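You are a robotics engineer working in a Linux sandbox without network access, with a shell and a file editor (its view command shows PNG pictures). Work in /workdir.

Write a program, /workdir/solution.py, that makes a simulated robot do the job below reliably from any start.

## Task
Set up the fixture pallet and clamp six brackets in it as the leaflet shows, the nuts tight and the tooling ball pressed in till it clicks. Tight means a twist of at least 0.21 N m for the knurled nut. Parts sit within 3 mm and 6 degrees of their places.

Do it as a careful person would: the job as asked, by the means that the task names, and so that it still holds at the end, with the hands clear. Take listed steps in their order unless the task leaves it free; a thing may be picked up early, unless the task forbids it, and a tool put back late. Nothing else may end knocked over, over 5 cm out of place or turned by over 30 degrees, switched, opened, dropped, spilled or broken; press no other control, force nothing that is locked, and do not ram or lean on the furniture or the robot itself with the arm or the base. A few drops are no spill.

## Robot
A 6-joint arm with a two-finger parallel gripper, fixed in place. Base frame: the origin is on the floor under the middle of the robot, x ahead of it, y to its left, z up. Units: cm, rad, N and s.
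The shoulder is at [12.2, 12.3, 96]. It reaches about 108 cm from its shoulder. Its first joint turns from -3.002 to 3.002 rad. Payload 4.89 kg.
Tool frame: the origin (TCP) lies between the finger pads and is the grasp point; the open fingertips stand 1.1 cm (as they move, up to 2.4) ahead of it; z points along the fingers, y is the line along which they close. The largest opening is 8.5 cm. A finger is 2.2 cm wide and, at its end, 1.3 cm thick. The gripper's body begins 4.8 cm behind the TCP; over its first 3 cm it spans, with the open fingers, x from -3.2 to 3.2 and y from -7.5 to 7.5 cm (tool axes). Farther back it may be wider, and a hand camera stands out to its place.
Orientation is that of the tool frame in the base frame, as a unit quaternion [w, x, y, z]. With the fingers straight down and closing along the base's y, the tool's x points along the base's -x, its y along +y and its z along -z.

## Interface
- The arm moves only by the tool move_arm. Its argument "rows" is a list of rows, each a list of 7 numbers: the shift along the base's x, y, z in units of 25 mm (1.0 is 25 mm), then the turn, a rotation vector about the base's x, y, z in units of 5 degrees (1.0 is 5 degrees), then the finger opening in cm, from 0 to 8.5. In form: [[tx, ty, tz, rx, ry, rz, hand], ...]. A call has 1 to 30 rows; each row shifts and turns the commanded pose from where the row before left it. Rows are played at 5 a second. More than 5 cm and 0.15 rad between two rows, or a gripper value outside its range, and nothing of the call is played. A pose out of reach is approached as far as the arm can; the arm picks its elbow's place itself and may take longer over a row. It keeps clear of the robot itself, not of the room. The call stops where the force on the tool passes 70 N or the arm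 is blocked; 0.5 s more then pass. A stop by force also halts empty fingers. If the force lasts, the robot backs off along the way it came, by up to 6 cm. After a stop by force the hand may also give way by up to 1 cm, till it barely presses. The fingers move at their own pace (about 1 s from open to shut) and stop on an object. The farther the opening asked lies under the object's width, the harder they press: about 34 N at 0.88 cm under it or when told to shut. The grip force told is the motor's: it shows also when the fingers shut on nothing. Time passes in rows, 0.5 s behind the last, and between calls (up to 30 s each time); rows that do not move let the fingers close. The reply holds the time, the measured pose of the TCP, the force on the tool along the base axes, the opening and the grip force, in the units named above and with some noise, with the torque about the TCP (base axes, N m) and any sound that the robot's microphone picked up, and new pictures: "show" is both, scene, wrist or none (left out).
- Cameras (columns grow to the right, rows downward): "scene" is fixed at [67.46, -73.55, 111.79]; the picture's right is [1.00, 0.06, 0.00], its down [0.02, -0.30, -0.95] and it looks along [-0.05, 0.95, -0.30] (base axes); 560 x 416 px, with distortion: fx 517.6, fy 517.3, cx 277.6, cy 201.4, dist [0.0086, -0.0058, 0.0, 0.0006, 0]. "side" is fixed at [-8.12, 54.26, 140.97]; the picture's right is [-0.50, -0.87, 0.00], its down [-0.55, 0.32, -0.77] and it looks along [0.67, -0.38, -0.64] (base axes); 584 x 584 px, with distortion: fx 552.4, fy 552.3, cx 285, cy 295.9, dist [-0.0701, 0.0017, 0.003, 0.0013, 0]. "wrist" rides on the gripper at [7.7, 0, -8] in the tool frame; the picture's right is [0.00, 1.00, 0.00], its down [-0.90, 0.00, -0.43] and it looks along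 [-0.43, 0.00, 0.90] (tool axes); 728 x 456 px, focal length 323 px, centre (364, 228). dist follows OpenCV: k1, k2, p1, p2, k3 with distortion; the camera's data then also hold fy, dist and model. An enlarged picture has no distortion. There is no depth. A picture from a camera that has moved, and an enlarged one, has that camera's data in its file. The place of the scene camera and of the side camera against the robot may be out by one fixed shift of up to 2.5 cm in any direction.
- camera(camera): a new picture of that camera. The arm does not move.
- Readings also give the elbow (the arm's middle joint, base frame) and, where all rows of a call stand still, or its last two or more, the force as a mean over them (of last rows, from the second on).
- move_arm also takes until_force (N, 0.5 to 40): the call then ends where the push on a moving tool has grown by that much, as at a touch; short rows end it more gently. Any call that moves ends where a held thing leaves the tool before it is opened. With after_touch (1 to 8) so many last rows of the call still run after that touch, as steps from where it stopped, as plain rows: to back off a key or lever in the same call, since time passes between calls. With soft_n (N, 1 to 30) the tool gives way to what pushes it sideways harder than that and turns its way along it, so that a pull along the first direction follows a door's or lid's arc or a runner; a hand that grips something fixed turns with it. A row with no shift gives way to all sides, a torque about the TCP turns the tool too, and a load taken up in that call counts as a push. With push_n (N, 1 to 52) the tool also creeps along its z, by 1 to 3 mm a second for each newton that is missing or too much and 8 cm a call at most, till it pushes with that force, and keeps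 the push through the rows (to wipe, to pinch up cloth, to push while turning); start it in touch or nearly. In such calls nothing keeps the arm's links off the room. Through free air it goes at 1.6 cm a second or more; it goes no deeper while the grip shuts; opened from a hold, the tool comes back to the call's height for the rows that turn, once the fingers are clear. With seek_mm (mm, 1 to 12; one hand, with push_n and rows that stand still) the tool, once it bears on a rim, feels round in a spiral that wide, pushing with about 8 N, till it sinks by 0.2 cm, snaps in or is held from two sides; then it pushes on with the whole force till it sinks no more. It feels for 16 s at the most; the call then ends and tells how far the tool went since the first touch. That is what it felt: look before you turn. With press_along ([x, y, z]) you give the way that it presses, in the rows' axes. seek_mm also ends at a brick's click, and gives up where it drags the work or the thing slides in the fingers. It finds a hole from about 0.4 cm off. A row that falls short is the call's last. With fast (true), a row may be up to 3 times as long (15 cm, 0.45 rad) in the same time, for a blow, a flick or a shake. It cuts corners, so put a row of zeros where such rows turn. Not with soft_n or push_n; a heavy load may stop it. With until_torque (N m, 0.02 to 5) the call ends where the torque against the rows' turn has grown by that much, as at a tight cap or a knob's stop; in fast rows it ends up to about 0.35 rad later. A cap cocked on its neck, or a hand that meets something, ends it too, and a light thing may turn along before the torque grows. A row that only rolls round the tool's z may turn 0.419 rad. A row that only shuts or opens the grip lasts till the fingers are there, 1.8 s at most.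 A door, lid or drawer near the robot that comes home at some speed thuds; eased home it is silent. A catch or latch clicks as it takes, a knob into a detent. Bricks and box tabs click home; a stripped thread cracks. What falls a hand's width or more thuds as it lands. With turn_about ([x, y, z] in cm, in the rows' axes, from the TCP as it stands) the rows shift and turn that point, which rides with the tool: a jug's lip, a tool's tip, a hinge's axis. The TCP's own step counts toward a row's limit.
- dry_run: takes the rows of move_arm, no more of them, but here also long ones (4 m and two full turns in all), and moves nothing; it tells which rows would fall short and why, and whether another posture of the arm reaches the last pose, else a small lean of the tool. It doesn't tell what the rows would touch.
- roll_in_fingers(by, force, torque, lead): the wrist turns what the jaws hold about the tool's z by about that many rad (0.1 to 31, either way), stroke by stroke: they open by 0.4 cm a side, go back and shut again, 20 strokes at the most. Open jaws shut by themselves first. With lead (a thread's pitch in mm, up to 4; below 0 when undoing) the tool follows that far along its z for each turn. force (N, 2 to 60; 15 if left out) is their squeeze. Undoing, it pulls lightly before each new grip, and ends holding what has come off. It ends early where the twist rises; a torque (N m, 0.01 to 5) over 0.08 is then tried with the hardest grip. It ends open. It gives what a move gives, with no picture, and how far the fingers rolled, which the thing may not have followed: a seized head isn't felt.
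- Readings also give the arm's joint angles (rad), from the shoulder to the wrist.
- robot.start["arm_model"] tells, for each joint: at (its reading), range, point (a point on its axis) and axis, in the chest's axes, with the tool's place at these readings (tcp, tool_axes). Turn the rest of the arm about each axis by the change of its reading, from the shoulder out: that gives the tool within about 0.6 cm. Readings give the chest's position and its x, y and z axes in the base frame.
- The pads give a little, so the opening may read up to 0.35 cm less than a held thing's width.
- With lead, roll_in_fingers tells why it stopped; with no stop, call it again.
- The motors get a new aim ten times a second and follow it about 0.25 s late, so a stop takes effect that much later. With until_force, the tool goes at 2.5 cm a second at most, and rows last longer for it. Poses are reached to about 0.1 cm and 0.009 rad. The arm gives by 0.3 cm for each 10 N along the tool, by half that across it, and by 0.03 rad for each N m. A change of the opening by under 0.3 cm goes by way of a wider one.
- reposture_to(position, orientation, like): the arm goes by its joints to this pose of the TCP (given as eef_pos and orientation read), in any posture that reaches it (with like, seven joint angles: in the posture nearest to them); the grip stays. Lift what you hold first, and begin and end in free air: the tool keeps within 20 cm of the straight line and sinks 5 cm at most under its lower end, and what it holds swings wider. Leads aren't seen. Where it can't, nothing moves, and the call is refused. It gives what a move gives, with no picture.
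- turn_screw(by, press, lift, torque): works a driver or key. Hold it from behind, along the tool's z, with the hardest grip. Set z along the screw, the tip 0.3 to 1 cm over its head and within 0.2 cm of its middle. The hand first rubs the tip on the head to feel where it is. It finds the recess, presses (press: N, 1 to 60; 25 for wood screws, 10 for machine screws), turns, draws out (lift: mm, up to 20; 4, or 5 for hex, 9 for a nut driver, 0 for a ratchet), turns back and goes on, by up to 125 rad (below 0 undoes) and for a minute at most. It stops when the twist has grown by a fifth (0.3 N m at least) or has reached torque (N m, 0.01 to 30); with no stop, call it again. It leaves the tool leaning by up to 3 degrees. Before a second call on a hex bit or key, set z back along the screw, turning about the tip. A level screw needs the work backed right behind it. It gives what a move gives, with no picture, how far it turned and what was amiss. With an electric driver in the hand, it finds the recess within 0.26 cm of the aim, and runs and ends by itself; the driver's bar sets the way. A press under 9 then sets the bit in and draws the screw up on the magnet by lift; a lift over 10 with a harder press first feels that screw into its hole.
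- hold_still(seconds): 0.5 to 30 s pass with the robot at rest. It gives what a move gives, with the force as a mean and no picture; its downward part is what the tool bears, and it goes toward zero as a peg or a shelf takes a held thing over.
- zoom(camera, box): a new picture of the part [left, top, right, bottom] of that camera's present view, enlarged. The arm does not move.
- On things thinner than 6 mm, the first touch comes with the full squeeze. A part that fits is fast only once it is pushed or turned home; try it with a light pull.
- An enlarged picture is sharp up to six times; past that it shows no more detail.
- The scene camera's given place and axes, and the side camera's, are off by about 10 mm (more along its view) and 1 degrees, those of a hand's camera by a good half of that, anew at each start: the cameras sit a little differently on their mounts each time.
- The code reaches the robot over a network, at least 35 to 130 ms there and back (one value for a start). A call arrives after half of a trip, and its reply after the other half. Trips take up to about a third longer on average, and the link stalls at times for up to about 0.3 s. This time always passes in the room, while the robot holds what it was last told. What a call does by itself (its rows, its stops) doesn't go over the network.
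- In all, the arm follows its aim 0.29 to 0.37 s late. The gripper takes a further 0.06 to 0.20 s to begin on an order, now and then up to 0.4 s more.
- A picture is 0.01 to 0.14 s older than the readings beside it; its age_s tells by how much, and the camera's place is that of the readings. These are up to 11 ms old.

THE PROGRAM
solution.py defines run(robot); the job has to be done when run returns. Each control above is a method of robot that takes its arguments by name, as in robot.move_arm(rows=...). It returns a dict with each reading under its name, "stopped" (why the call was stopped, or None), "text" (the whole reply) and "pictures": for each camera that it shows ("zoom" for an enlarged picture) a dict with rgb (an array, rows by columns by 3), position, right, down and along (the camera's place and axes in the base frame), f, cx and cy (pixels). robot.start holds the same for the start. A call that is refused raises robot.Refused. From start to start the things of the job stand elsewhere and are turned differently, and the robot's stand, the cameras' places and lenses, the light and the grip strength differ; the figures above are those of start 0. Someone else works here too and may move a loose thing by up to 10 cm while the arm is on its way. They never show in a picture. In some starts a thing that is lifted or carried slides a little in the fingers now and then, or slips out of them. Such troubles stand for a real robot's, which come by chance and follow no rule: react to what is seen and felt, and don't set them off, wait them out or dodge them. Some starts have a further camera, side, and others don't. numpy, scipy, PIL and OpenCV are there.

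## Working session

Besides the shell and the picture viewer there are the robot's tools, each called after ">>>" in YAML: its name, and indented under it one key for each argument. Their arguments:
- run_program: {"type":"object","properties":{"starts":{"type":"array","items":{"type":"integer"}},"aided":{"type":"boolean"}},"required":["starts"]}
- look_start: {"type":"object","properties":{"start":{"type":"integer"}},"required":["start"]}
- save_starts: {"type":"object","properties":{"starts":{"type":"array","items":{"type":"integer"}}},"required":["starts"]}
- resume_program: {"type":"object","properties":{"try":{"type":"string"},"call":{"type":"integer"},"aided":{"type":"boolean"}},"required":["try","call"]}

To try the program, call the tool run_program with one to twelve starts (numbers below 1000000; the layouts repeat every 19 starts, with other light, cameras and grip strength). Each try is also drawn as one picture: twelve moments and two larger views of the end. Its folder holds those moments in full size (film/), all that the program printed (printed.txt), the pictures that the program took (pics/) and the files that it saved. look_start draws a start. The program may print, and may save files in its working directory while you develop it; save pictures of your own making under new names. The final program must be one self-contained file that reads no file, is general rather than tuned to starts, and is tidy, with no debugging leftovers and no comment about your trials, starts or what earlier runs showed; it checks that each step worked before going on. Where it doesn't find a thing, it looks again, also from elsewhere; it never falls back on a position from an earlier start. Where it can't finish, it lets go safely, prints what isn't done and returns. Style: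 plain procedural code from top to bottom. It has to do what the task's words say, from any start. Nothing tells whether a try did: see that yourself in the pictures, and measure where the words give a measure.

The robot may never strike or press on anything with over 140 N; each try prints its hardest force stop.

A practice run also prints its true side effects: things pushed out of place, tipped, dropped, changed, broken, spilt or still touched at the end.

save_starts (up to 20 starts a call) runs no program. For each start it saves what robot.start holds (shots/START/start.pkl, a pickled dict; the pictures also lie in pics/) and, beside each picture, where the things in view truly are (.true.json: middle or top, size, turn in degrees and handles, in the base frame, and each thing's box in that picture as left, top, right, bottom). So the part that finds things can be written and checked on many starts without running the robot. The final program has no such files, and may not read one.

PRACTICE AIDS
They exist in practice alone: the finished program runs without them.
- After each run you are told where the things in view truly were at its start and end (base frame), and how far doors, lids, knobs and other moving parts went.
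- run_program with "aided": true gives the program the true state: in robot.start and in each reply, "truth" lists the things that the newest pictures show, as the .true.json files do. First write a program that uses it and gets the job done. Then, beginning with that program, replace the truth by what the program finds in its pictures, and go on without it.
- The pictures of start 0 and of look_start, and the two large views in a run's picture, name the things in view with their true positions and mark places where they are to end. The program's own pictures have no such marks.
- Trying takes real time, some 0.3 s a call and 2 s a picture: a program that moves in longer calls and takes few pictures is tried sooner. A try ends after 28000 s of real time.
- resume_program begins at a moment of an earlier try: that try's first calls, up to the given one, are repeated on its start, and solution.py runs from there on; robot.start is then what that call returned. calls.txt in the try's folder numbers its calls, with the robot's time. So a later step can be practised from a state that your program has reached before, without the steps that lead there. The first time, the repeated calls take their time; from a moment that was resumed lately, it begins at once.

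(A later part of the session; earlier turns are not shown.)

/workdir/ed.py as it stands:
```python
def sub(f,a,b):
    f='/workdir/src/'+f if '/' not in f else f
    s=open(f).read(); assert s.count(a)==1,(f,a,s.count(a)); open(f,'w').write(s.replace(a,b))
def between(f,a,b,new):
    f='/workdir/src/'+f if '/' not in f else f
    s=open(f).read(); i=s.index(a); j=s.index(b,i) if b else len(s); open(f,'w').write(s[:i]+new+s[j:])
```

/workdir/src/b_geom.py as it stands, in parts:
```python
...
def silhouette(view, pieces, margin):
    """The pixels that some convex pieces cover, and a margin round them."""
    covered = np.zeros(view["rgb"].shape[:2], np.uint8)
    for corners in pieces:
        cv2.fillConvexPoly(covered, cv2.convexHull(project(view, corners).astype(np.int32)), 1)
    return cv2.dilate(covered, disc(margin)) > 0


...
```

```bash
cd /workdir; ls; cat build.sh; cat e4.py; wc -l src/*.py; grep -n "other_heights" src/*.py
```

```text
__pycache__
ana.py
balls.txt
both.sh
build.sh
dev.py
dev_drop.py
dev_fast.py
dev_log.py
dev_m1.py
dev_m2.py
dev_m3.py
dev_survey.py
e1.py
e2.py
e3.py
e4.py
ed.py
ev.sh
evs.sh
lg.sh
lib_explore.py
m.png
mont.py
o1.txt
o2.txt
pics
prof
rolls.py
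runs
shots
slips.py
solution.py
src
src_v1
src_v2
src_v3
src_v4
src_v5
start0
t1.py
t10.py
t11.py
t12.py
t13.py
t14.py
t15.py
t16.py
t17.py
t18.py
t19.py
t2.py
t20.py
t21.py
t22.py
t23.py
t24.py
t25.py
t26.py
t27.py
t28.py
t29.py
t3.py
t30.py
t31.py
t32.py
t33.py
t34.py
t4.py
t5.py
t6.py
t7.py
t8.py
t9.py
th.py
tmp
#!/bin/bash
# usage: build.sh [extra dev file]
cd /workdir; cat src/*.py $@ > solution.py; python3 -m py_compile solution.py && echo built
from ed import *
sub('b_geom.py','''    u, v = ((local[k] + moves[k][:, None]) * scale + np.float32((view["centre"][k] + 0.5) / shrink - 0.5) for k in (0, 1))
''','''    centre = ((view["centre"] + 0.5) / shrink - 0.5).astype(np.float32)
    u, v = ((local[k] + moves[k][:, None]) * scale + centre[k] for k in (0, 1))
''')
sub('b_geom.py','''    scores = np.array([np.mean([slide_scores(view, model, turned, shifts, step) for view in views], 0) for turned in poses])
''','''    scores = np.mean([[slide_scores(view, model, turned, shifts, step) for view in views] for turned in poses], 1)
''')
between('d_arm.py','    shapes = [(1.15,','    pieces = [np.array([(x, side','''    pad = [(half - 0.03, tip + 0.04), (half + 0.8, tip + 0.04), (half + 0.8, tip - 3.8), (half - 0.03, tip - 3.8)]
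    back = [(half + 0.7, tip - 0.1), (half + 1.4, tip - 0.7), (half + 1.7, tip - 3.8), (half + 0.7, tip - 3.8)]
    shapes = [(1.15, pad), (0.8, back), (0.8, rounded(inner, outer)), (2.0, rounded((1.27, -7.65), inner)),
              (1.4, rounded((6.7, -3.9), (6.2, -8.7)))]
''')
sub('d_arm.py','''    half = np.clip(radius * pixels_per_cm(lens, flat_pose(*point)), height / 12, height / 2) * np.array([width / height, 1])
''','''    half_height = np.clip(radius * pixels_per_cm(lens, flat_pose(*point)), height / 12, height / 2)
    half = half_height * np.array([width / height, 1])
''')
sub('d_arm.py','''        if reachable(cell, pose, 2) and (points[:, 2] - cell["bench"] > grid_values(cell, cell["others"], points)).all():
''','''        has_room = (points[:, 2] - cell["bench"] > grid_values(cell, cell["others"], points)).all()
        if has_room and reachable(cell, pose, 2):
''')
sub('d_arm.py','''def arm_lengths(start):
''','''def arm_lengths(start):
    """The few measures of the arm that decide what it can reach."""
''')
sub('d_arm.py','''def make_view(cell, picture, on_hand=True):
''','''def make_view(cell, picture, on_hand=True):
    """A picture with its camera's pose; that of the hand camera is taken from the tool and the calibrated mount."""
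''')
between('d_arm.py','''    cell = {"robot": robot,''','''    note(cell, start)''','''    cell = {"robot": robot, "arm": arm_lengths(start), "opening": OPEN, "grasp": None, "heard": "",
            "mount": CAMERA_MOUNT, "offset": np.zeros(3), "gains": None,    # the hand camera's calibration
            "placed": [], "loose": [], "faults": [],                        # how the job stands
            "surveys": 0, "hunts": [], "failed grasps": [],                 # what has been tried
            "others": np.full(GRID_SHAPE, HIGH_WAY, np.float32)}            # heights of all that is not a part
''')
sub('e_pallet.py','''                 "red": (green < np.where(red > 200, 0.8, 0.62) * red) & (green - blue < 0.3 * (red - green)) & (red > 35),
''','''                 "red": ((green < np.where(red > 200, 0.8, 0.62) * red) & (green - blue < 0.3 * (red - green))
                         & (red > 35)),
''')
sub('e_pallet.py','''    ground = np.stack([*np.meshgrid(eye[0] + ticks, eye[1] + ticks), np.full((len(ticks),) * 2, BENCH_HEIGHT + 2.2)], -1)
''','''    ground = np.concatenate(np.meshgrid(eye[0] + ticks, eye[1] + ticks, BENCH_HEIGHT - PALLET[4]), -1)
''')
sub('e_pallet.py','''        lower = [corners for''','''        below = [corners for''')
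sub('e_pallet.py','''silhouette(view, lower, 4)''','''silhouette(view, below, 4)''')
sub('f_survey.py','''"washer": 3, "ball": 1}    # the easiest to see first''','''"washer": 3, "ball": 1}    # plainest first''')
sub('f_survey.py','''    prior = room * (1 - cv2.dilate(bulky, disc(3))) * (1.3 - cv2.GaussianBlur(things.astype(np.float32), (0, 0), 2 / GRID))
''','''    clutter = cv2.GaussianBlur(things.astype(np.float32), (0, 0), 2 / GRID)
    prior = room * (1 - cv2.dilate(bulky, disc(3))) * (1.3 - clutter)
''')
sub('f_survey.py','''        pose = viewpoint(cell, apply(cell["pallet"], (x + dx, y + dy, PALLET[4])), distance, lean + 0.02 * dy * (y > 10))
''','''        point = apply(cell["pallet"], (x + dx, y + dy, PALLET[4]))
        pose = viewpoint(cell, point, distance, lean + 0.02 * dy * (y > 10))
''')
sub('f_survey.py','''        pose = search(views[:1], model, flat_pose(*place) @ lying @ flat_pose(*-model["middle"]), radius, turns, step)[1]
''','''        pose = flat_pose(*place) @ lying @ flat_pose(*-model["middle"])
        pose = search(views[:1], model, pose, radius, turns, step)[1]
''')
sub('f_survey.py','''        pose = refine(views, model, pose, (0.6, 0.6, 0.6, 0.2, 0.2, 0.2), size * np.array([0.1, 0.07, 0.05, 0.03, 0.02]))
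''','''        reaches = size * np.array([0.1, 0.07, 0.05, 0.03, 0.02])
        pose = refine(views, model, pose, (0.6, 0.6, 0.6, 0.2, 0.2, 0.2), reaches)
''')
sub('f_survey.py','''        nudges = [make_pose(shift=0.17 * size * step) for step in steps] + [make_pose(turn=0.3 * step) for step in steps]
        nudges += [make_pose(turn=np.pi * step) for step in steps[:2]]
''','''        nudges = [make_pose(shift=0.17 * size * step) for step in steps]
        nudges += [make_pose(turn=turn) for turn in (*0.3 * steps, *np.pi * steps[:2])]
''')
sub('g_pick.py','''                   (ALONG_X, 2.78, (1.6, 0, 0.6), 0.48, 0.12, False), (ALONG_X, 2.78, (-1.6, 0, 0.6), 0.48, 0.12, False),
                   (TOP_TO_FOOT, 1.2,''','''                   (ALONG_X, 2.78, (1.6, 0, 0.6), 0.48, 0.12, False),
                   (ALONG_X, 2.78, (-1.6, 0, 0.6), 0.48, 0.12, False), (TOP_TO_FOOT, 1.2,''')
sub('g_pick.py','''            cv2.erode(others, disc(3)), others, cv2.dilate(others, disc(2)), cell["blue"], cv2.dilate(cell["blue"], disc(1))]
''','''            cv2.erode(others, disc(3)), others, cv2.dilate(others, disc(2)),
            cell["blue"], cv2.dilate(cell["blue"], disc(1))]
''')
sub('g_pick.py','''        if down[2] > 0.5 and abs(down[1]) < 0.3 and (body @ down).max() < (apply(held, POINTS[kind]) @ down).max() - 0.1:
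''','''        hand_is_clear = (body @ down).max() < (apply(held, POINTS[kind]) @ down).max() - 0.1
        if hand_is_clear and down[2] > 0.5 and abs(down[1]) < 0.3:
''')
sub('g_pick.py','''            cost += detour * (5 + 3 * round(rest[0][2])) + 0.8 * np.arccos(min(1.0, grasp["held"][2, :3] @ rest[1])) ** 3
''','''            side, down = rest
            cost += detour * (5 + 3 * round(side[2])) + 0.8 * np.arccos(min(1.0, grasp["held"][2, :3] @ down)) ** 3
''')
sub('g_pick.py','''        cost += loyalty and loyalty * (not alike(tool, favourite, 1.5))
''','''        if favourite is not None and not alike(tool, favourite, 1.5):
            cost += loyalty
''')
sub('g_pick.py','''    room = GRID * cv2.distanceTransform((maps[0][[0, 4, 6]].max(0) == 0) * cv2.erode(cell["open"], disc(5)), cv2.DIST_L2, 5)
''','''    bare = (maps[0][[0, 4, 6]].max(0) == 0) * cv2.erode(cell["open"], disc(5))
    room = GRID * cv2.distanceTransform(bare, cv2.DIST_L2, 5)
''')
sub('g_pick.py','''                found.append((cost + clash(cell, maps, raised(tool, 0.6), (grasp["opening"],)), flat_pose(*place, turn)))
''','''                cost += clash(cell, maps, raised(tool, 0.6), (grasp["opening"],))
                found.append((cost, flat_pose(*place, turn)))
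''')
sub('h_place.py','''    """Run the held nut down till it takes the twist asked, or till the fingers slip at one that is enough; True if so."""
''','''    """Run the held nut down; True if it takes the twist asked, or if the fingers slip at one that is enough."""
''')
sub('h_place.py','''    add_screens(view, pieces_of([(other, pose) for other, pose in cell["placed"] if span(pose[:3, 3], target[:3, 3]) < 8]))
''','''    neighbours = [(other, pose) for other, pose in cell["placed"] if span(pose[:3, 3], target[:3, 3]) < 8]
    add_screens(view, pieces_of(neighbours))
''')
sub('h_place.py','''        cell["faults"] += [f"a {kind} is {'not down on its seat' if fast else 'not surely fast'}"] * (not (fast and down))
''','''        if not (fast and down):
            cell["faults"].append(f"a {kind} is not down on its seat" if fast else f"a {kind} may not be fast")
''')
sub('h_place.py','''        covered = any(span(pose[:3, 3], target[:3, 3]) < 3 and pose[2, 3] > target[2, 3] + 0.3 for _, pose in cell["placed"])
''','''        covered = any(span(pose[:3, 3], target[:3, 3]) < 3 and pose[2, 3] > target[2, 3] + 0.3
                      for _, pose in cell["placed"])
''')
sub('h_place.py','''    """Fill the empty places, kind by kind and from the far end, until all are filled or nothing comes of it any more."""
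''','''    """Fill the empty places, kind by kind and from the far end, until all are filled or there is no more headway."""
''')
sub('h_place.py','''def run(robot):
''','''def run(robot):
    """Find the pallet, calibrate the hand camera on it, fit the parts, lift the hand clear and tell what is left."""
''')
   15 src/a_head.py
  367 src/b_geom.py
  158 src/c_models.py
  270 src/d_arm.py
  114 src/e_pallet.py
  393 src/f_survey.py
  316 src/g_pick.py
  226 src/h_place.py
 1859 total
src/f_survey.py:80:def other_heights(cell, views):
src/f_survey.py:248:    cell["others"], cell["blue"] = other_heights(cell, views), blue_heights(cell, views)
src/f_survey.py:258:    cell["others"] = other_heights(cell, views)
```

```bash
cd /workdir; rm -rf src; cp -r src_v5 src
python3 - <<'E'
s=open('e4.py').read()
s=s.replace("sub('e_pallet.py','''        lower = [","sub('f_survey.py','''        lower = [").replace("sub('e_pallet.py','''silhouette(view, lower","sub('f_survey.py','''silhouette(view, lower")
open('e4.py','w').write(s)
E
python3 e4.py; cat src/*.py | awk 'length>120'; ./build.sh; cat t34.py
```

```text
built
# same results from src_v5 and src?
import glob,numpy as np,cv2,pickle,gzip,json
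def env(d):
    g={}
    for f in sorted(glob.glob(d+'/*.py')): exec(compile(open(f).read(),f,'exec'),g)
    return g
from dev import load
out=[]
for d in ('src_v5','src'):
    g=env(d); R=[]
    def fat(v):
        v=dict(v); v['rgb']=cv2.imdecode(v['png'],1); g['add_screens'](v,[g['apply'](v['tool'],c) for c in g['hand_pieces'](v['gap'])]); return v
    s=load('runs/024_start80/survey1.pkl'); cell=s['cell']; views=[fat(v) for v in s['views']]
    P=g['find_parts'](cell,views); R+=[p for _,_,p in P]; R.append(g['other_heights'](cell,views)); R.append(g['hand_points'](3.0))
    h=load(sorted(glob.glob('runs/024_start82/h*.pkl'))[-1]); r=g['fit_any_way_up'](h['cell'],[fat(v) for v in h['views']],h['kind'],h['place'],h['radius']); R.append(r[1])
    cell=h['cell']; part=g['new_part']('strap',r[1]); cell['loose'].append(part); T=g['targets'](cell)[9][1]
    gr=g['plan_grasp'](cell,part,T,g['obstacle_maps'](cell,part)); R.append(gr['tool']); cell['grasp']=gr; R+=list(g['choose_spot'](cell,T)); R.append(g['viewpoint'](cell,T[:3,3],20,0))
    v=fat(s['views'][1]); R.append(g['spot_pallet'](s['cell'],v)); out.append(R)
print(len(out[0]),len(out[1]),[None if a is None else float(np.abs(a-b).max()) for a,b in zip(*out)])
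```

```bash
cd /workdir; timeout 550 python3 t34.py
```

```text
33 33 [0.0, 0.0, 0.0, 0.0, 0.0, 0.0, 0.0, 0.0, 0.0, 0.0, 0.0, 0.0, 0.0, 0.0, 0.0, 0.0, 0.0, 0.0, 0.0, 0.0, 0.0, 0.0, 0.0, 0.0, 0.0, 0.0, 0.0, 0.0, 0.0, 0.0, 0.0, 0.0, 0.0]
```

```bash
cd /workdir; cat src/a_head.py src/b_geom.py
```

```text
"""Set up the fixture pallet: three nests, six brackets, three straps, washers and nuts, and the tooling ball.

Lengths are in cm and angles in rad.  A pose is a 4 x 4 matrix.  The pallet's frame has its origin at the foot of
the middle stud, x along the studs towards the datum bush, y to the back and z up.  A part's frame has its origin in
the middle of its underside.
"""
import re
from functools import lru_cache

import cv2
import numpy as np
from scipy.optimize import least_squares
from scipy.spatial import ConvexHull
from scipy.spatial.transform import Rotation

# ---------------------------------------------------------------- poses

UP = np.array([0.0, 0.0, 1.0])


def make_pose(shift=(0, 0, 0), turn=(0, 0, 0)):
    pose = np.eye(4)
    pose[:3, :3] = cv2.Rodrigues(np.array(turn, float))[0]
    pose[:3, 3] = shift
    return pose


def flat_pose(x, y, z, yaw=0.0):
    return make_pose((x, y, z), (0, 0, yaw))


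def raised(pose, height):
    return flat_pose(0, 0, height) @ pose


def inverse(pose):
    return np.linalg.inv(pose)


def apply(pose, points):
    return np.asarray(points, float) @ pose[:3, :3].T + pose[:3, 3]


def turn_of(pose):
    return Rotation.from_matrix(pose[:3, :3]).as_rotvec()


def yaw_of(pose):
    return np.arctan2(pose[1, 0], pose[0, 0])


def shifted(pose, values):
    """The pose moved by values[:3] and turned about its own origin by values[3:], in the outer frame's axes."""
    turn = (0, 0, values[3]) if len(values) == 4 else values[3:]
    return flat_pose(*(pose[:3, 3] + values[:3])) @ make_pose(turn=turn) @ flat_pose(*-pose[:3, 3]) @ pose


def difference(pose, other):
    """The shift and turn that take the other pose to this one."""
    return np.r_[pose[:3, 3] - other[:3, 3], turn_of(pose @ inverse(other))]


def wrap(angle, period=2 * np.pi):
    return (angle + period / 2) % period - period / 2


def unit(vectors):
    return vectors / np.maximum(np.linalg.norm(vectors, axis=-1, keepdims=True), 1e-9)


def span(a, b):
    """Distance between two points, seen from above."""
    return float(np.hypot(a[0] - b[0], a[1] - b[1]))


def best_of(scored):
    """The (score, thing) pair with the highest score."""
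    return max(scored, key=lambda item: item[0])


# ---------------------------------------------------------------- wire models

def new_model(step):
    """Fixed edges, round bodies whose outline depends on the view, and convex solids that hide edges."""
    return {"step": step, "edges": [], "rods": [], "balls": [], "pieces": [], "solids": []}


def add_line(model, a, b):
    a, b = np.array(a, float), np.array(b, float)
    count = max(2, int(round(np.linalg.norm(b - a) / model["step"])))
    share = (np.arange(count)[:, None] + 1.0) / (count + 1)
    model["edges"].append((a + share * (b - a), np.tile(unit(b - a), (count, 1))))


def add_loop(model, corners):
    for a, b in zip(corners, corners[1:] + corners[:1]):
        add_line(model, a, b)


def rectangle(x0, x1, y0, y1, z):
    return [(x0, y0, z), (x1, y0, z), (x1, y1, z), (x0, y1, z)]


def add_circle(model, centre, radius, axis=2):
    count = max(14, int(round(2 * np.pi * radius / model["step"])))
    angle = np.arange(count) * 2 * np.pi / count
    radial = np.roll(np.stack([np.cos(angle), np.sin(angle), 0 * angle], 1), axis - 2, 1)
    tangent = np.roll(np.stack([-np.sin(angle), np.cos(angle), 0 * angle], 1), axis - 2, 1)
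    model["edges"].append((np.array(centre) + radius * radial, tangent))


def add_hole(model, x, y, radius, height):
    add_circle(model, (x, y, 0), radius)
    add_circle(model, (x, y, height), radius)


def solid_of(corners):
    """The convex body round some corners, as the normals and offsets of its faces."""
    faces = np.unique(ConvexHull(corners).equations.round(5), axis=0)
    return faces[:, :3], -faces[:, 3]


def add_solid(model, corners):
    model["pieces"].append(np.array(corners, float))
    model["solids"].append(solid_of(corners))


def block(x0, x1, y0, y1, z0, z1):
    return rectangle(x0, x1, y0, y1, z0) + rectangle(x0, x1, y0, y1, z1)


def prism(x, y, radius, z0, z1):
    return [(x + radius * np.cos(a), y + radius * np.sin(a), z) for a in np.arange(16) * np.pi / 8 for z in (z0, z1)]


def add_box(model, x0, x1, y0, y1, z0, z1):
    top, bottom = rectangle(x0, x1, y0, y1, z1), rectangle(x0, x1, y0, y1, z0)
    add_loop(model, top)
    add_loop(model, bottom)
    for a, b in zip(top, bottom):
        add_line(model, a, b)
    add_solid(model, top + bottom)


def add_rod(model, x, y, radius, z0, z1, rims=()):
    model["rods"].append((x, y, radius, z0, z1))
    add_solid(model, prism(x, y, 0.995 * radius, z0, z1))
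    for z in rims:
        add_circle(model, (x, y, z), radius)


def points_on(pieces, spacing):
    """The corners of some convex pieces and the points halfway between them, thinned out to a spacing."""
    points = np.vstack([((corners[:, None] + corners) / 2).reshape(-1, 3) for corners in pieces])
    return points[np.unique((points / spacing).round(), axis=0, return_index=True)[1]]


def hidden(points, eye, solids):
    """Which points have a solid between themselves and the eye."""
    result = np.zeros(len(points), bool)
    for normals, offsets in solids:
        outside = normals @ points.T - (offsets - 0.015)[:, None]
        rate = (normals @ eye - offsets + 0.015)[:, None] - outside + 1e-9
        crossing = -outside / rate
        first = np.where(rate < 0, crossing, 0).max(0, initial=0)
        result |= first < np.where(rate < 0, 1, crossing).min(0, initial=1)
    return result


def outline(model, eye):
    """The model's edges as seen from the eye, hidden ones included: a list of (points, tangents)."""
    edges = list(model["edges"])
    for x, y, radius, z0, z1 in model["rods"]:
        count = max(2, int(round((z1 - z0) / model["step"])))
        heights = z0 + (z1 - z0) * (np.arange(count) + 1.0) / (count + 1)
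        away = span(eye, (x, y))
        if away > 3 * radius:
            for side in (-1, 1):
                angle = np.arctan2(eye[1] - y, eye[0] - x) + side * np.arccos(radius / away)
                foot = np.array([x + radius * np.cos(angle), y + radius * np.sin(angle), 0])
                edges.append((foot + heights[:, None] * UP, np.tile(UP, (count, 1))))
    for centre, radius in model["balls"]:
        sight = unit(eye - centre)
        first = unit(np.cross(sight, (0.6, 0.8, 0)))
        second = np.cross(sight, first)
        angle = np.arange(40)[:, None] * np.pi / 20
        edges.append((centre + radius * (np.cos(angle) * first + np.sin(angle) * second),
                      np.cos(angle) * second - np.sin(angle) * first))
    return edges


# ---------------------------------------------------------------- pictures

def project(view, points):
    local = (points - view["pose"][:3, 3]) @ view["pose"][:3, :3]
    return view["centre"] + view["f"] * local[..., :2] / np.maximum(local[..., 2:], 0.5)


def sight_lines(view, pixels):
    flat = (np.asarray(pixels, float) - view["centre"]) / view["f"]
    return np.concatenate([flat, np.ones_like(flat[..., :1])], -1) @ view["pose"][:3, :3].T


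def on_plane(view, pixels, z):
    lines, eye = sight_lines(view, pixels), view["pose"][:3, 3]
    return eye + lines * (z - eye[2]) / np.minimum(lines[..., 2:], -1e-3)


def in_picture(view, pixels, margin):
    height, width = view["rgb"].shape[:2]
    u, v = pixels[..., 0], pixels[..., 1]
    return (u >= margin) & (v >= margin) & (u <= width - 1 - margin) & (v <= height - 1 - margin)


def mask_at(view, mask, points):
    """A mask's values at points in the room; False outside the picture."""
    pixels = project(view, points)
    spots = np.rint(pixels).astype(int)
    return in_picture(view, pixels, 0) & mask[spots[..., 1].clip(0, mask.shape[0] - 1),
                                              spots[..., 0].clip(0, mask.shape[1] - 1)]


def disc(radius):
    return cv2.getStructuringElement(cv2.MORPH_ELLIPSE, (2 * radius + 1, 2 * radius + 1))


def silhouette(view, pieces, margin):
    """The pixels that some convex pieces cover, and a margin round them."""
    covered = np.zeros(view["rgb"].shape[:2], np.uint8)
    for corners in pieces:
        cv2.fillConvexPoly(covered, cv2.convexHull(project(view, corners).astype(np.int32)), 1)
    return cv2.dilate(covered, disc(margin)) > 0


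def sample(image, pixels):
    grid = np.asarray(pixels, np.float32).reshape(len(pixels), -1, 2)
    values = cv2.remap(image, grid, None, cv2.INTER_LINEAR, borderMode=cv2.BORDER_REPLICATE)
    return values.reshape(pixels.shape[:-1] + image.shape[2:])


def tones(view):
    """The picture with its dark shades spread out, so that edges count alike on black and on bright parts."""
    if "tones" not in view:
        view["tones"] = cv2.GaussianBlur(np.sqrt(view["rgb"].astype(np.float32) + 6) * 16, (0, 0), 0.9)
    return view["tones"]


def seen_edges(view, model, pose):
    """The visible edge points in the model's frame, their pixels, and the edges' normals in the picture."""
    eye = apply(inverse(pose), view["pose"][:3, 3])
    edges = outline(model, eye)
    points, tangents = np.vstack([e[0] for e in edges]), np.vstack([e[1] for e in edges])
    world = apply(pose, points)
    pixels = project(view, world)
    keep = in_picture(view, pixels, 4) & (np.abs(np.sum(unit(eye - points) * tangents, 1)) < 0.96)
    keep &= ~hidden(points, eye, model["solids"])
    doubtful = keep & ~mask_at(view, view["unscreened"], world)
    if doubtful.any():
        keep[doubtful] = ~hidden(world[doubtful], view["pose"][:3, 3], view["screens"])
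    along = unit(project(view, apply(pose, points + 0.01 * tangents)) - pixels)
    return points[keep], pixels[keep], np.stack([-along[:, 1], along[:, 0]], 1)[keep]


def match_edges(view, pixels, normals, reach):
    """For each model point, the offset (px) along its normal to the likeliest edge, and how clear that edge is."""
    steps = np.arange(-int(reach) - 2, int(reach) + 3)
    along = np.stack([normals[:, 1], -normals[:, 0]], 1)
    grid = (pixels[:, None, None] + steps[:, None, None] * normals[:, None, None]
            + np.linspace(-2, 2, 3)[:, None] * along[:, None, None])
    profile = sample(tones(view), grid).mean(2)
    slope = np.linalg.norm(profile[:, 2:] - profile[:, :-2], axis=2) / 2
    before, here, after = slope[:, :-2], slope[:, 1:-1], slope[:, 2:]
    steps = steps[2:-2]
    merit = np.sqrt(here) * ((here >= before) & (here > after)) * np.exp(-0.7 * (steps / reach) ** 2)
    rows, best = np.arange(len(pixels)), merit.argmax(1)
    a, b, c = before[rows, best], here[rows, best], after[rows, best]
    offset = steps[best] + np.clip((a - c) / np.minimum(2 * (a - 2 * b + c), -1e-6), -0.5, 0.5)
    return offset, np.clip((b - 1.2) / 5, 0, 1) * (merit[rows, best] > 0)


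def pixels_per_cm(view, pose):
    return view["f"] / np.linalg.norm(view["pose"][:3, 3] - pose[:3, 3])


def fit_edges(model, scene_of, spread, reaches):
    """Fit parameters so that the model's edges fall on the pictures' edges.

    scene_of(parameters) gives a list of (view, pose of the model); the parameters start at zero and are expected
    within spread.  reaches (cm) says how far edges are looked for in each round.
    """
    spread = np.array(spread, float)
    values = np.zeros(len(spread))
    for reach in reaches:
        matches = []
        for view, pose in scene_of(values):
            points, pixels, normals = seen_edges(view, model, pose)
            reach_px = max(2.0, reach * pixels_per_cm(view, pose))
            offset, clear = match_edges(view, pixels, normals, reach_px) if len(points) else (np.zeros(0),) * 2
            matches.append((points, pixels + offset[:, None] * normals, normals, clear, np.full(len(points), reach_px)))

        def misses(trial):
            return np.concatenate([np.sum((project(view, apply(pose, m[0])) - m[1]) * m[2], 1)
                                   for (view, pose), m in zip(scene_of(trial), matches)])

        clear, scale = np.concatenate([m[3] for m in matches]), 0.3 * np.concatenate([m[4] for m in matches])
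        miss = misses(values)
        slopes = np.stack([(misses(values + 1e-4 * step) - miss) / 1e-4 for step in np.eye(len(values))], 1)
        change = np.zeros(len(values))
        for widen in (2.5, 1.5, 1.0, 1.0):
            weight = clear / (1 + ((miss + slopes @ change) / (widen * scale)) ** 2) ** 2 / (3 * scale) ** 2
            change = -np.linalg.solve(slopes.T @ (slopes * weight[:, None]) + np.diag(spread ** -2),
                                      slopes.T @ (weight * miss) + values / spread ** 2)
        values = values + change
    return values


def double_angle(normals):
    return np.stack([normals[:, 0] ** 2 - normals[:, 1] ** 2, 2 * normals[:, 0] * normals[:, 1]], 1)


def edge_field(view, shrink):
    """Edge directions as double-angle vectors, at 1 / shrink of the picture's size and within its focus, if any."""
    if ("field", shrink) not in view:
        small, focus = (cv2.resize(image, None, fx=1 / shrink, fy=1 / shrink, interpolation=cv2.INTER_AREA)
                        for image in (tones(view), view.get("focus", np.ones(view["rgb"].shape[:2], np.float32))))
        gx, gy = cv2.Sobel(small, -1, 1, 0) / 8, cv2.Sobel(small, -1, 0, 1) / 8
        xx, yy, xy = (cv2.transform(product, np.ones((1, 3))) for product in (gx * gx, gy * gy, gx * gy))
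        view["field", shrink] = np.dstack([xx - yy, 2 * xy]) * (focus / (xx + yy + 40))[..., None]
    return view["field", shrink]


def agreement(view, model, pose, slack=0.05):
    """The share of the model's visible edge points that have an edge of the right direction within slack."""
    points, pixels, normals = seen_edges(view, model, pose)
    if len(points) < 12:
        return 0.0
    slack_px = max(1.0, slack * pixels_per_cm(view, pose))
    offset, clear = match_edges(view, pixels, normals, slack_px + 2)
    found = sample(edge_field(view, 1), pixels + offset[:, None] * normals)
    parallel = np.sum(unit(found) * double_angle(normals), 1) > 0.5
    return float(np.mean(np.minimum(2 * clear, 1) * (np.abs(offset) < slack_px) * parallel))


def slide_scores(view, model, pose, shifts, step):
    """How well the model's edges suit the picture after each of many shifts, which lie about step apart."""
    points, _, normals = seen_edges(view, model, pose)
    if len(points) < 12:
        return np.zeros(len(shifts))
    shrink, some = max(1, int(round(step * pixels_per_cm(view, pose)))), slice(None, None, 1 + len(points) // 160)
    local = apply(inverse(view["pose"]) @ pose, points[some]).T.astype(np.float32)
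    moves = (shifts @ view["pose"][:3, :3]).T.astype(np.float32)
    scale = np.float32(view["f"] / shrink) / (local[2] + moves[2][:, None])
    centre = ((view["centre"] + 0.5) / shrink - 0.5).astype(np.float32)
    u, v = ((local[k] + moves[k][:, None]) * scale + centre[k] for k in (0, 1))
    found = cv2.remap(edge_field(view, shrink), u, v, cv2.INTER_NEAREST).reshape(len(shifts), -1)
    return found @ double_angle(normals[some]).ravel().astype(np.float32) / local.shape[1]


def peaks(views, model, pose, radius, turns, step, count):
    """Slide the model by up to radius and turn it about the vertical; gives the best few (score, pose), set apart."""
    ticks = np.arange(-np.ceil(radius / step), np.ceil(radius / step) + 1) * step
    shifts = np.stack(np.meshgrid(ticks, ticks, 0), -1).reshape(-1, 3)
    shifts = shifts[np.linalg.norm(shifts, axis=1) <= radius + step / 2]
    middle, fits = flat_pose(*apply(pose, model["middle"])), []
    poses = [middle @ flat_pose(0, 0, 0, turn) @ inverse(middle) @ pose for turn in turns]
    scores = np.mean([[slide_scores(view, model, turned, shifts, step) for view in views] for turned in poses], 1)
    for _ in range(count):
        turn, shift = np.unravel_index(scores.argmax(), scores.shape)
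        fits.append((scores[turn, shift], flat_pose(*shifts[shift]) @ poses[turn]))
        scores[:, np.linalg.norm(shifts - shifts[shift], axis=1) < 3.5 * step] = -1
    return fits


def search(views, model, pose, radius, turns, step):
    return peaks(views, model, pose, radius, turns, step, 1)[0]


def refine(views, model, pose, spread, reaches):
    """The pose that fits best; spread is how far it may shift (3 values) and turn (1 or 3 values)."""
    return shifted(pose, fit_edges(model, lambda v: [(view, shifted(pose, v)) for view in views], spread, reaches))
```

```bash
cd /workdir; cp -r src src_v6; ./build.sh; cat src/d_arm.py src/e_pallet.py
```

```text
built
# ---------------------------------------------------------------- the arm and the hand

OPEN = 8.5
LOW_WAY, HIGH_WAY = 6.3, 12.0   # above the bench: the hand and its load clear any loose part, or the full pallet
LANE = 16.0     # how far behind the studs the way between the pallet and the leaflet runs
CAMERA_PITCH = np.radians(25.5)
CAMERA_MOUNT = make_pose((7.7, 0, -8), (0, -CAMERA_PITCH, 0)) @ flat_pose(0, 0, 0, np.pi / 2)


def finger_reach(gap):
    """How far the fingertips stand ahead of the TCP: they swing on 5.7 cm links."""
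    return 2.4 - 5.715 + np.sqrt(5.715 ** 2 - (gap / 2 - 0.62) ** 2)


def hand_pieces(gap):
    """The corners of the hand's convex pieces, in the tool frame."""
    tip, half = finger_reach(gap), gap / 2
    inner, outer = (half + 0.65, tip - 4.35), (half + 2.44, tip - 5.0)

    def rounded(*pivots):
        return [(y + 0.7 * np.cos(a), z + 0.7 * np.sin(a)) for y, z in pivots for a in np.arange(8) * np.pi / 4]

    pad = [(half - 0.03, tip + 0.04), (half + 0.8, tip + 0.04), (half + 0.8, tip - 3.8), (half - 0.03, tip - 3.8)]
    back = [(half + 0.7, tip - 0.1), (half + 1.4, tip - 0.7), (half + 1.7, tip - 3.8), (half + 0.7, tip - 3.8)]
    shapes = [(1.15, pad), (0.8, back), (0.8, rounded(inner, outer)), (2.0, rounded((1.27, -7.65), inner)),
              (1.4, rounded((6.7, -3.9), (6.2, -8.7)))]
    pieces = [np.array([(x, side * y, z) for y, z in shape for x in (-width, width)])
              for width, shape in shapes for side in (-1, 1)]
    return pieces + [np.array(rectangle(-1.4, 1.4, -2.5, 2.5, -4.8) + rectangle(-3.3, 3.3, -4.4, 4.4, -7.0)
                              + rectangle(-3.8, 3.8, -4.4, 4.4, -14))]


@lru_cache
def hand_points(gap):
    """Points on the fingers, the hand, the camera, the box opposite it and the wrist, to test for room."""
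    pieces, tip = hand_pieces(gap), finger_reach(gap)
    tips = [np.array(block(-1.1, 1.1, side * gap / 2, side * (gap / 2 + 1.3), tip - 1, tip)) for side in (-1, 1)]
    backs = [np.linspace((x, side * (gap / 2 + 1.4), tip - 0.7), (x, side * (gap / 2 + 3.15), tip - 4.7), 6)
             for x in (-0.8, 0, 0.8) for side in (-1, 1)]
    body = [np.array(corners) for corners in (block(3, 10.5, -5, 5, -13, -6.3), block(-7.5, -3, -3.5, 3.5, -15, -8),
                                              block(-5.5, 5.5, -5.5, 5.5, -30, -15))]
    return np.vstack([points_on(tips + backs + pieces[:4], 0.4), points_on(pieces[4:] + body, 1.0)])


def tool_pose(position, heading, lean=0.0):
    """Fingers down, with the hand camera facing along heading; lean swings the fingers that way."""
    return flat_pose(*position, heading) @ make_pose(turn=(0, np.pi - lean, 0))


def arm_lengths(start):
    """The few measures of the arm that decide what it can reach."""
    arm = start["arm_model"]
    points, axes = np.array(arm["point"]), np.array(arm["axis"])
    flat = points - np.outer((points - points[0]) @ axes[1], axes[1])
    return {"shoulder": points[0] + start["chest position"], "offset": (points[6] - points[0]) @ axes[1],
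            "limbs": np.linalg.norm(flat[3] - flat[1]) + np.linalg.norm(flat[4] - flat[3]),
            "wrist": np.linalg.norm(np.cross(flat[6] - flat[4], axes[6])),
            "hand": (np.array(arm["tcp"]) - points[5]) @ axes[6], "roll": arm["range"][6][1]}


def wrist_frame(cell, pose):
    """For a tool pose: the forearm's end as seen from the shoulder, and the ways across the arm and along the wrist."""
    arm = cell["arm"]
    centre = pose[:3, 3] - arm["hand"] * pose[:3, 2] - arm["shoulder"]
    bearing = np.arctan2(centre[1], centre[0]) - np.arcsin(min(1.0, arm["offset"] / np.hypot(*centre[:2])))
    across = np.array([-np.sin(bearing), np.cos(bearing), 0])
    outward = unit(np.cross(pose[:3, 2], across))
    return centre - arm["wrist"] * outward, across, outward


def posture(cell, pose):
    """For a tool pose: the length that the arm has to spare, and the angle of its last joint."""
    end, across, outward = wrist_frame(cell, pose)
    spare = cell["arm"]["limbs"] - np.linalg.norm(end - cell["arm"]["offset"] * across)
    return spare, np.arctan2(outward @ pose[:3, 1], -outward @ pose[:3, 0])


def forearm_points(cell, pose):
    """Points under the forearm's end, which comes low when the tool leans far."""
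    end, across, _ = wrist_frame(cell, pose)
    steps = [(a, b, c) for a in (4, -2, -8, -14, -19) for b, c in ((0, -6), (4.5, -4), (-4.5, -4), (-12, -2))]
    return cell["arm"]["shoulder"] + end + np.array(steps) @ np.array([across, np.cross(across, UP), UP])


def reachable(cell, pose, spare=1.0):
    length, roll = posture(cell, pose)
    return length > spare and abs(roll) < cell["arm"]["roll"] - 0.1


def bearing_of(cell, point):
    """The direction from the arm's axis to a point."""
    away = np.asarray(point[:2]) - cell["arm"]["shoulder"][:2]
    return np.arctan2(away[1], away[0])


def note(cell, reply):
    """Keep a reply's readings."""
    w, x, y, z = reply["orientation"]
    cell["tool"] = make_pose(reply["eef_pos"], Rotation.from_quat([x, y, z, w]).as_rotvec())
    cell["reply"], cell["gap"] = reply, reply["finger_gap"]
    cell["heard"] += "".join(line for line in reply["text"].splitlines() if line.startswith("heard"))
    return reply


def rows_between(cell, start, goal, stride):
    """Poses from start to goal; the hand rolls the way round that its last joint allows."""
    first, last = posture(cell, start)[1], posture(cell, goal)[1]
    roll = last - first
    swing = turn_of(goal @ flat_pose(0, 0, 0, -roll) @ inverse(start))
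    if abs(roll) < 0.5:
        roll, swing = 0.0, turn_of(goal @ inverse(start))
    shift = goal[:3, 3] - start[:3, 3]
    count = int(max(1, np.ceil(np.linalg.norm(shift) / stride), np.ceil((abs(roll) + np.linalg.norm(swing)) / 0.14)))
    poses = []
    for share in np.arange(1, count + 1) / count:
        pose = make_pose(turn=share * swing) @ start @ flat_pose(0, 0, 0, share * roll)
        pose[:3, 3] = start[:3, 3] + share * shift
        poses.append(pose)
    return poses


def move(cell, goals, opening=None, stride=4.0, rest=0, **options):
    """Move the tool through the goal poses; gives the reason if the move was stopped."""
    if opening is not None:
        cell["opening"] = float(np.clip(opening, 0, OPEN))
    poses = [cell["aim"]]
    for goal in goals:
        if np.abs(goal - poses[-1]).max() > 1e-4:
            poses += rows_between(cell, poses[-1], goal, stride)
    poses += poses[-1:] * rest
    for first in range(0, len(poses) - 1, 30):
        part = poses[first:first + 31]
        rows = [[*((b[:3, 3] - a[:3, 3]) / 2.5).tolist(), *(np.degrees(turn_of(b @ inverse(a))) / 5).tolist(),
                 cell["opening"]] for a, b in zip(part, part[1:])]
        reply = note(cell, cell["robot"].move_arm(rows=rows, show="none", **options))
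        cell["aim"] = part[-1]
        if reply["stopped"] or np.abs(difference(cell["aim"], cell["tool"]) * (1, 1, 1, 15, 15, 15)).max() > 0.3:
            cell["aim"] = cell["tool"]
        if reply["stopped"]:
            return reply["stopped"]
    return None


def settle(cell, goal):
    """Correct what the readings show to be left of the way to the goal."""
    for _ in range(5):
        miss = difference(goal, cell["tool"])
        if (np.abs(miss) < (0.06, 0.06, 0.1, 0.008, 0.008, 0.008)).all():
            return
        cell["aim"] = shifted(goal, -0.7 * miss)
        if move(cell, [goal], rest=1, until_force=10):
            return


def clear_height(cell, heights, pose):
    """How high the tool has to be for the hand and its load to pass over a map of heights."""
    points, grasp = [hand_points(OPEN), hand_points(0.0)], cell["grasp"]
    if grasp:
        points.append(apply(grasp["held"], POINTS[grasp["kind"]]))
    points = apply(pose, np.vstack(points))
    above = points[:, 2] - cell["bench"]
    lift = (np.maximum(grid_values(cell, heights, points) + 2, LOW_WAY) - above).max()
    return pose[2, 3] + max(0.0, min(lift, HIGH_WAY - above.min()))


def route(cell, goal, heights, by_lane):
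    """Poses that lead to above a goal, over whatever stands on the way.

    Behind the lane, by the leaflet, the way goes straight in and out; by_lane makes it do so in front of the lane too.
    """
    ends, corners = (cell["aim"], goal), []
    for pose in ends:
        behind = apply(inverse(cell["pallet"]), pose[:3, 3])[1] - LANE
        if span(cell["aim"][:3, 3], goal[:3, 3]) > 10 and (by_lane or behind > 0):
            lower_by = by_lane * (pose[2, 3] - min(end[2, 3] for end in ends))
            corners.append(flat_pose(*(-behind * cell["pallet"][:3, 1] - lower_by * UP)) @ pose)
    path = [cell["aim"]]
    for corner in corners + [goal]:
        path += rows_between(cell, path[-1], corner, 3.5)
    needed, steps = np.array([clear_height(cell, heights, pose) for pose in path]), np.arange(len(path))
    levels = (needed - 2.0 * (np.abs(steps - steps[:, None]) - 1).clip(0)).max(1)
    return [raised(pose, level - pose[2, 3]) for pose, level in zip(path, levels)]


def travel(cell, goal, opening=None):
    """Go to a pose; a load is carried round by the lane behind the pallet where that keeps it lower."""
    heights = cv2.dilate(np.max([known_heights(cell), cell["others"]], 0), disc(int(3 / GRID)))
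    path = route(cell, goal, heights, False)
    if cell["grasp"]:
        other = route(cell, goal, heights, True)
        lowest = min(pose[2, 3] for pose in path + other)
        costs = [sum((pose[2, 3] - lowest + 0.4) * span(pose[:3, 3], last[:3, 3]) for last, pose in zip(way, way[1:]))
                 for way in (path, other)]
        if costs[1] < costs[0] and all(reachable(cell, pose, 0.3) for pose in other):
            path = other
    return (move(cell, path[:1], opening, 2.5) or move(cell, path, stride=4.5)
            or move(cell, [goal], stride=2.5, rest=1, until_force=15))


# ---------------------------------------------------------------- the hand camera

def add_screens(view, pieces):
    """Note the things that stand in a picture's way."""
    view["screens"] = view.get("screens", []) + [solid_of(corners) for corners in pieces]
    view["unscreened"] = view.get("unscreened", True) & ~silhouette(view, pieces, 3)
    view.setdefault("clear", view["unscreened"])


def make_view(cell, picture, on_hand=True):
    """A picture with its camera's pose; that of the hand camera is taken from the tool and the calibrated mount."""
    axes = Rotation.from_matrix(np.array([picture["right"], picture["down"], picture["along"]]).T)
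    told = make_pose(picture["position"], axes.as_rotvec())
    view = {"rgb": np.ascontiguousarray(picture["rgb"]), "f": picture["f"], "pose": told,
            "centre": np.array([picture["cx"], picture["cy"]]) - 0.5, "gains": cell["gains"]}
    if on_hand:
        view["tool"] = flat_pose(*cell["offset"]) @ told @ inverse(CAMERA_MOUNT)
        view["pose"] = view["tool"] @ cell["mount"]
        add_screens(view, [apply(view["tool"], corners) for corners in hand_pieces(cell["gap"])])
    return view


def wide_view(cell):
    return make_view(cell, cell["robot"].camera(camera="wrist")["pictures"]["wrist"])


def close_view(cell, point, radius):
    """An enlarged picture that shows radius round a point."""
    lens = dict(cell["lens"], pose=cell["tool"] @ cell["mount"])
    height, width = lens["rgb"].shape[:2]
    half_height = np.clip(radius * pixels_per_cm(lens, flat_pose(*point)), height / 12, height / 2)
    half = half_height * np.array([width / height, 1])
    middle = np.clip(project(lens, point), half, (width, height) - half)
    box = [int(round(edge)) for edge in (*(middle - half), *(middle + half))]
    return make_view(cell, cell["robot"].zoom(camera="wrist", box=box)["pictures"]["zoom"])


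def looking_at(point, distance, heading, lean):
    """The tool pose that puts a point in the middle of the hand camera's picture."""
    pose = tool_pose((0, 0, 0), heading, lean)
    pose[:3, 3] = np.asarray(point) - apply(pose @ CAMERA_MOUNT, (0, 0, distance))
    return pose


def viewpoint(cell, point, distance, lean, turn=0.0):
    """A pose that looks at a point from the robot's side, turned aside; it draws back for want of reach or room."""
    for share in np.linspace(0, 1, 25):
        heading = bearing_of(cell, point) + turn * (1 - share)
        pose = looking_at(point, distance + 8 * share, heading, lean + share * (0.7 - lean))
        points = apply(pose, hand_points(OPEN))
        has_room = (points[:, 2] - cell["bench"] > grid_values(cell, cell["others"], points)).all()
        if has_room and reachable(cell, pose, 2):
            break
    return pose


def open_cell(robot):
    """The state that all steps share."""
    start = robot.start
    cell = {"robot": robot, "arm": arm_lengths(start), "opening": OPEN, "grasp": None, "heard": "",
            "mount": CAMERA_MOUNT, "offset": np.zeros(3), "gains": None,    # the hand camera's calibration
            "placed": [], "loose": [], "faults": [],                        # how the job stands
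            "surveys": 0, "hunts": [], "failed grasps": [],                 # what has been tried
            "others": np.full(GRID_SHAPE, HIGH_WAY, np.float32)}            # heights of all that is not a part
    note(cell, start)
    cell["aim"] = cell["tool"]
    cell["offset"] = cell["tool"][:3, 3] - make_view(cell, start["pictures"]["wrist"])["tool"][:3, 3]
    cell["lens"] = make_view(cell, start["pictures"]["wrist"])
    return cell


# ---------------------------------------------------------------- colours

def balance(picture):
    """The gains that give the green bench in a picture its usual colour and brightness."""
    rgb = cv2.blur(picture, (5, 5)).reshape(-1, 3)[::7].astype(float)
    greenness = 1 - (rgb[:, 0] + rgb[:, 2] + 16) / (2 * rgb[:, 1] + 16)
    bench = rgb[(greenness > 0.09) & (greenness < 0.25) & (rgb[:, 1] > 70) & (rgb[:, 1] >= rgb.max(1))]
    return np.array([128, 157, 136]) / np.median(bench, 0) if len(bench) > 500 else np.ones(3)


def colours(view):
    """Masks of the picture's colours."""
    if "colours" not in view:
        gains = balance(view["rgb"]) if view["gains"] is None else view["gains"]
        rgb = cv2.GaussianBlur((view["rgb"] * gains).astype(np.float32), (0, 0), 0.7)
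        red, green, blue = (rgb[..., k] + 8 for k in range(3))
        masks = {"green": (green > 1.08 * red) & (green > 1.04 * blue) & (green > 0.55 * (red + blue)) & (green > 65),
                 "blue": (red < np.where(blue > 145, 0.9, 0.66) * blue) & (green < 1.02 * blue) & (blue > 75),
                 "red": ((green < np.where(red > 200, 0.8, 0.62) * red) & (green - blue < 0.3 * (red - green))
                         & (red > 35)),
                 "orange": (blue < 0.52 * red) & (green - blue >= 0.2 * red) & (red > green) & (red > 45)}
        masks["grey"] = ~(masks["green"] | masks["blue"] | masks["red"] | masks["orange"])
        masks["light"] = masks["grey"] & (green > 122)
        masks["dark"] = masks["grey"] & (green < 140)
        even = cv2.morphologyEx(green, cv2.MORPH_GRADIENT, disc(1)) < 0.11 * green
        masks["bare"] = (masks["green"] | masks["blue"]) & even
        masks["shiny"] = ~(masks["bare"] | masks["red"] | masks["orange"])
        view["colours"] = masks
    return view["colours"]


# ---------------------------------------------------------------- finding the pallet and calibrating the camera

def spot_pallet(cell, view):
    """The pallet's pose in a picture taken from high above, or None."""
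    eye, scale = view["pose"][:3, 3], 3
    ticks = np.arange(-70 * scale, 70 * scale) / scale
    ground = np.concatenate(np.meshgrid(eye[0] + ticks, eye[1] + ticks, BENCH_HEIGHT - PALLET[4]), -1)
    grey = mask_at(view, colours(view)["grey"], ground).astype(np.uint8)
    fits = [(0.6, None)]
    for width in (2, 4):
        plates = cv2.morphologyEx(cv2.medianBlur(grey, 7), cv2.MORPH_OPEN, disc(width * scale))
        for contour in cv2.findContours(plates, cv2.RETR_EXTERNAL, cv2.CHAIN_APPROX_SIMPLE)[0]:
            (u, v), sides, angle = cv2.minAreaRect(contour)
            if not (26 < max(sides) / scale < 44 and 10 < min(sides) / scale < 19):
                continue
            middle = ground[int(v), int(u)]
            yaw = np.radians(angle if sides[0] > sides[1] else angle + 90)
            if np.sin(bearing_of(cell, middle) - yaw) < 0:
                yaw += np.pi
            for size in (1.0, (PALLET[3] - PALLET[2]) * scale / min(sides)):
                pose = flat_pose(*(eye + size * (middle - eye)), yaw) @ flat_pose(*-MODELS["pallet"]["middle"])
                pose = search([view], MODELS["pallet"], pose, 4, np.radians(np.arange(-8, 9, 2)), 0.3)[1]
                pose = refine([view], MODELS["pallet"], pose, (2, 2, 3, 0.05), (1.2, 0.8, 0.6, 0.4, 0.3))
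                fits.append((agreement(view, MODELS["pallet"], pose, 0.2), pose))
    return best_of(fits)[1]


def find_pallet(cell):
    """Look down where the scene camera shows the orange nests, then all along the space in front of the robot."""
    scene = make_view(cell, cell["robot"].start["pictures"]["scene"], on_hand=False)
    rows, columns = np.nonzero(cv2.erode(colours(scene)["orange"].astype(np.uint8), disc(1)))
    places = [cell["tool"][:2, 3]] + [62 * np.array([np.cos(a), np.sin(a)]) for a in (0.4, 0.0, 0.8, -0.4, 1.2, -0.8)]
    if len(rows) > 30:
        places.insert(0, np.median(on_plane(scene, np.stack([columns, rows], 1), BENCH_HEIGHT + 1.2), 0)[:2])
    for place in places:
        place = place * np.clip(np.hypot(*place) - 8, 48, 66) / np.hypot(*place)
        move(cell, [looking_at((*place, BENCH_HEIGHT), 52, bearing_of(cell, place), -CAMERA_PITCH)], OPEN, rest=1)
        view = wide_view(cell)
        pose = spot_pallet(cell, view)
        if pose is not None:
            cell["gains"] = balance(view["rgb"])
            return pose
    return None


def calibrate(cell, pallet):
    """Fit the pallet's pose and the hand camera's true mount to pictures from several sides; True if they agree."""
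    model, views, marks, gaps = MODELS["pallet"], [], [], []
    corners = np.array(rectangle(-10, 10, -4, 6, 0) + [(x, 0, STUD_TOP) for x in STUDS])
    for x, distance, heading, lean, radius in ((0, 36, 0, -0.6, 12), (0, 30, 0, 0.35, 11), (4.8, 22, 1.3, 0, 9),
                                               (4.8, 19, 0, 0, 7), (-1, 22, -1.4, 0, 9)):
        point = apply(pallet, (x, 1.2, 2))
        move(cell, [looking_at(point, distance, yaw_of(pallet) + np.pi / 2 + heading, lean)], rest=2)
        view = close_view(cell, point, radius)
        pose = search([view], model, pallet, 2.5, np.radians([-2, -1, 0, 1, 2]), 0.2)[1]
        pose = refine([view], model, pose, (1, 1, 2, 0.02, 0.02, 0.02), (0.8, 0.6, 0.4, 0.3, 0.2, 0.1))
        gaps.append(cell["tool"][:3, 3] - view["tool"][:3, 3])
        if agreement(view, model, pose, 0.08) > 0.55:
            views.append(view)
            marks.append(project(view, apply(pose, corners)))
    if len(views) < 4:
        return False

    def scene_of(values):
        mount = cell["mount"] @ make_pose(values[4:7], values[7:])
        return [(dict(view, pose=view["tool"] @ mount), shifted(pallet, values[:4])) for view in views]

    def misses(values):
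        return np.concatenate([(project(view, apply(pose, corners)) - mark).ravel()
                               for (view, pose), mark in zip(scene_of(values), marks)])

    rough = least_squares(misses, np.zeros(10), loss="soft_l1").x
    values = rough + fit_edges(model, lambda v: scene_of(rough + v), [1, 1, 1, 0.05, 1, 1, 1, 0.03, 0.03, 0.03],
                               (0.25, 0.15, 0.1, 0.07, 0.07))
    if np.median([agreement(view, model, pose, 0.08) for view, pose in scene_of(values)]) < 0.65:
        return False
    cell["pallet"] = flat_pose(*np.mean(gaps, 0)) @ shifted(pallet, values[:4])
    cell["offset"] = cell["offset"] + np.mean(gaps, 0)
    cell["mount"] = cell["mount"] @ make_pose(values[4:7], values[7:])
    cell["bench"] = cell["pallet"][2, 3] + PALLET[4]
    return True
```

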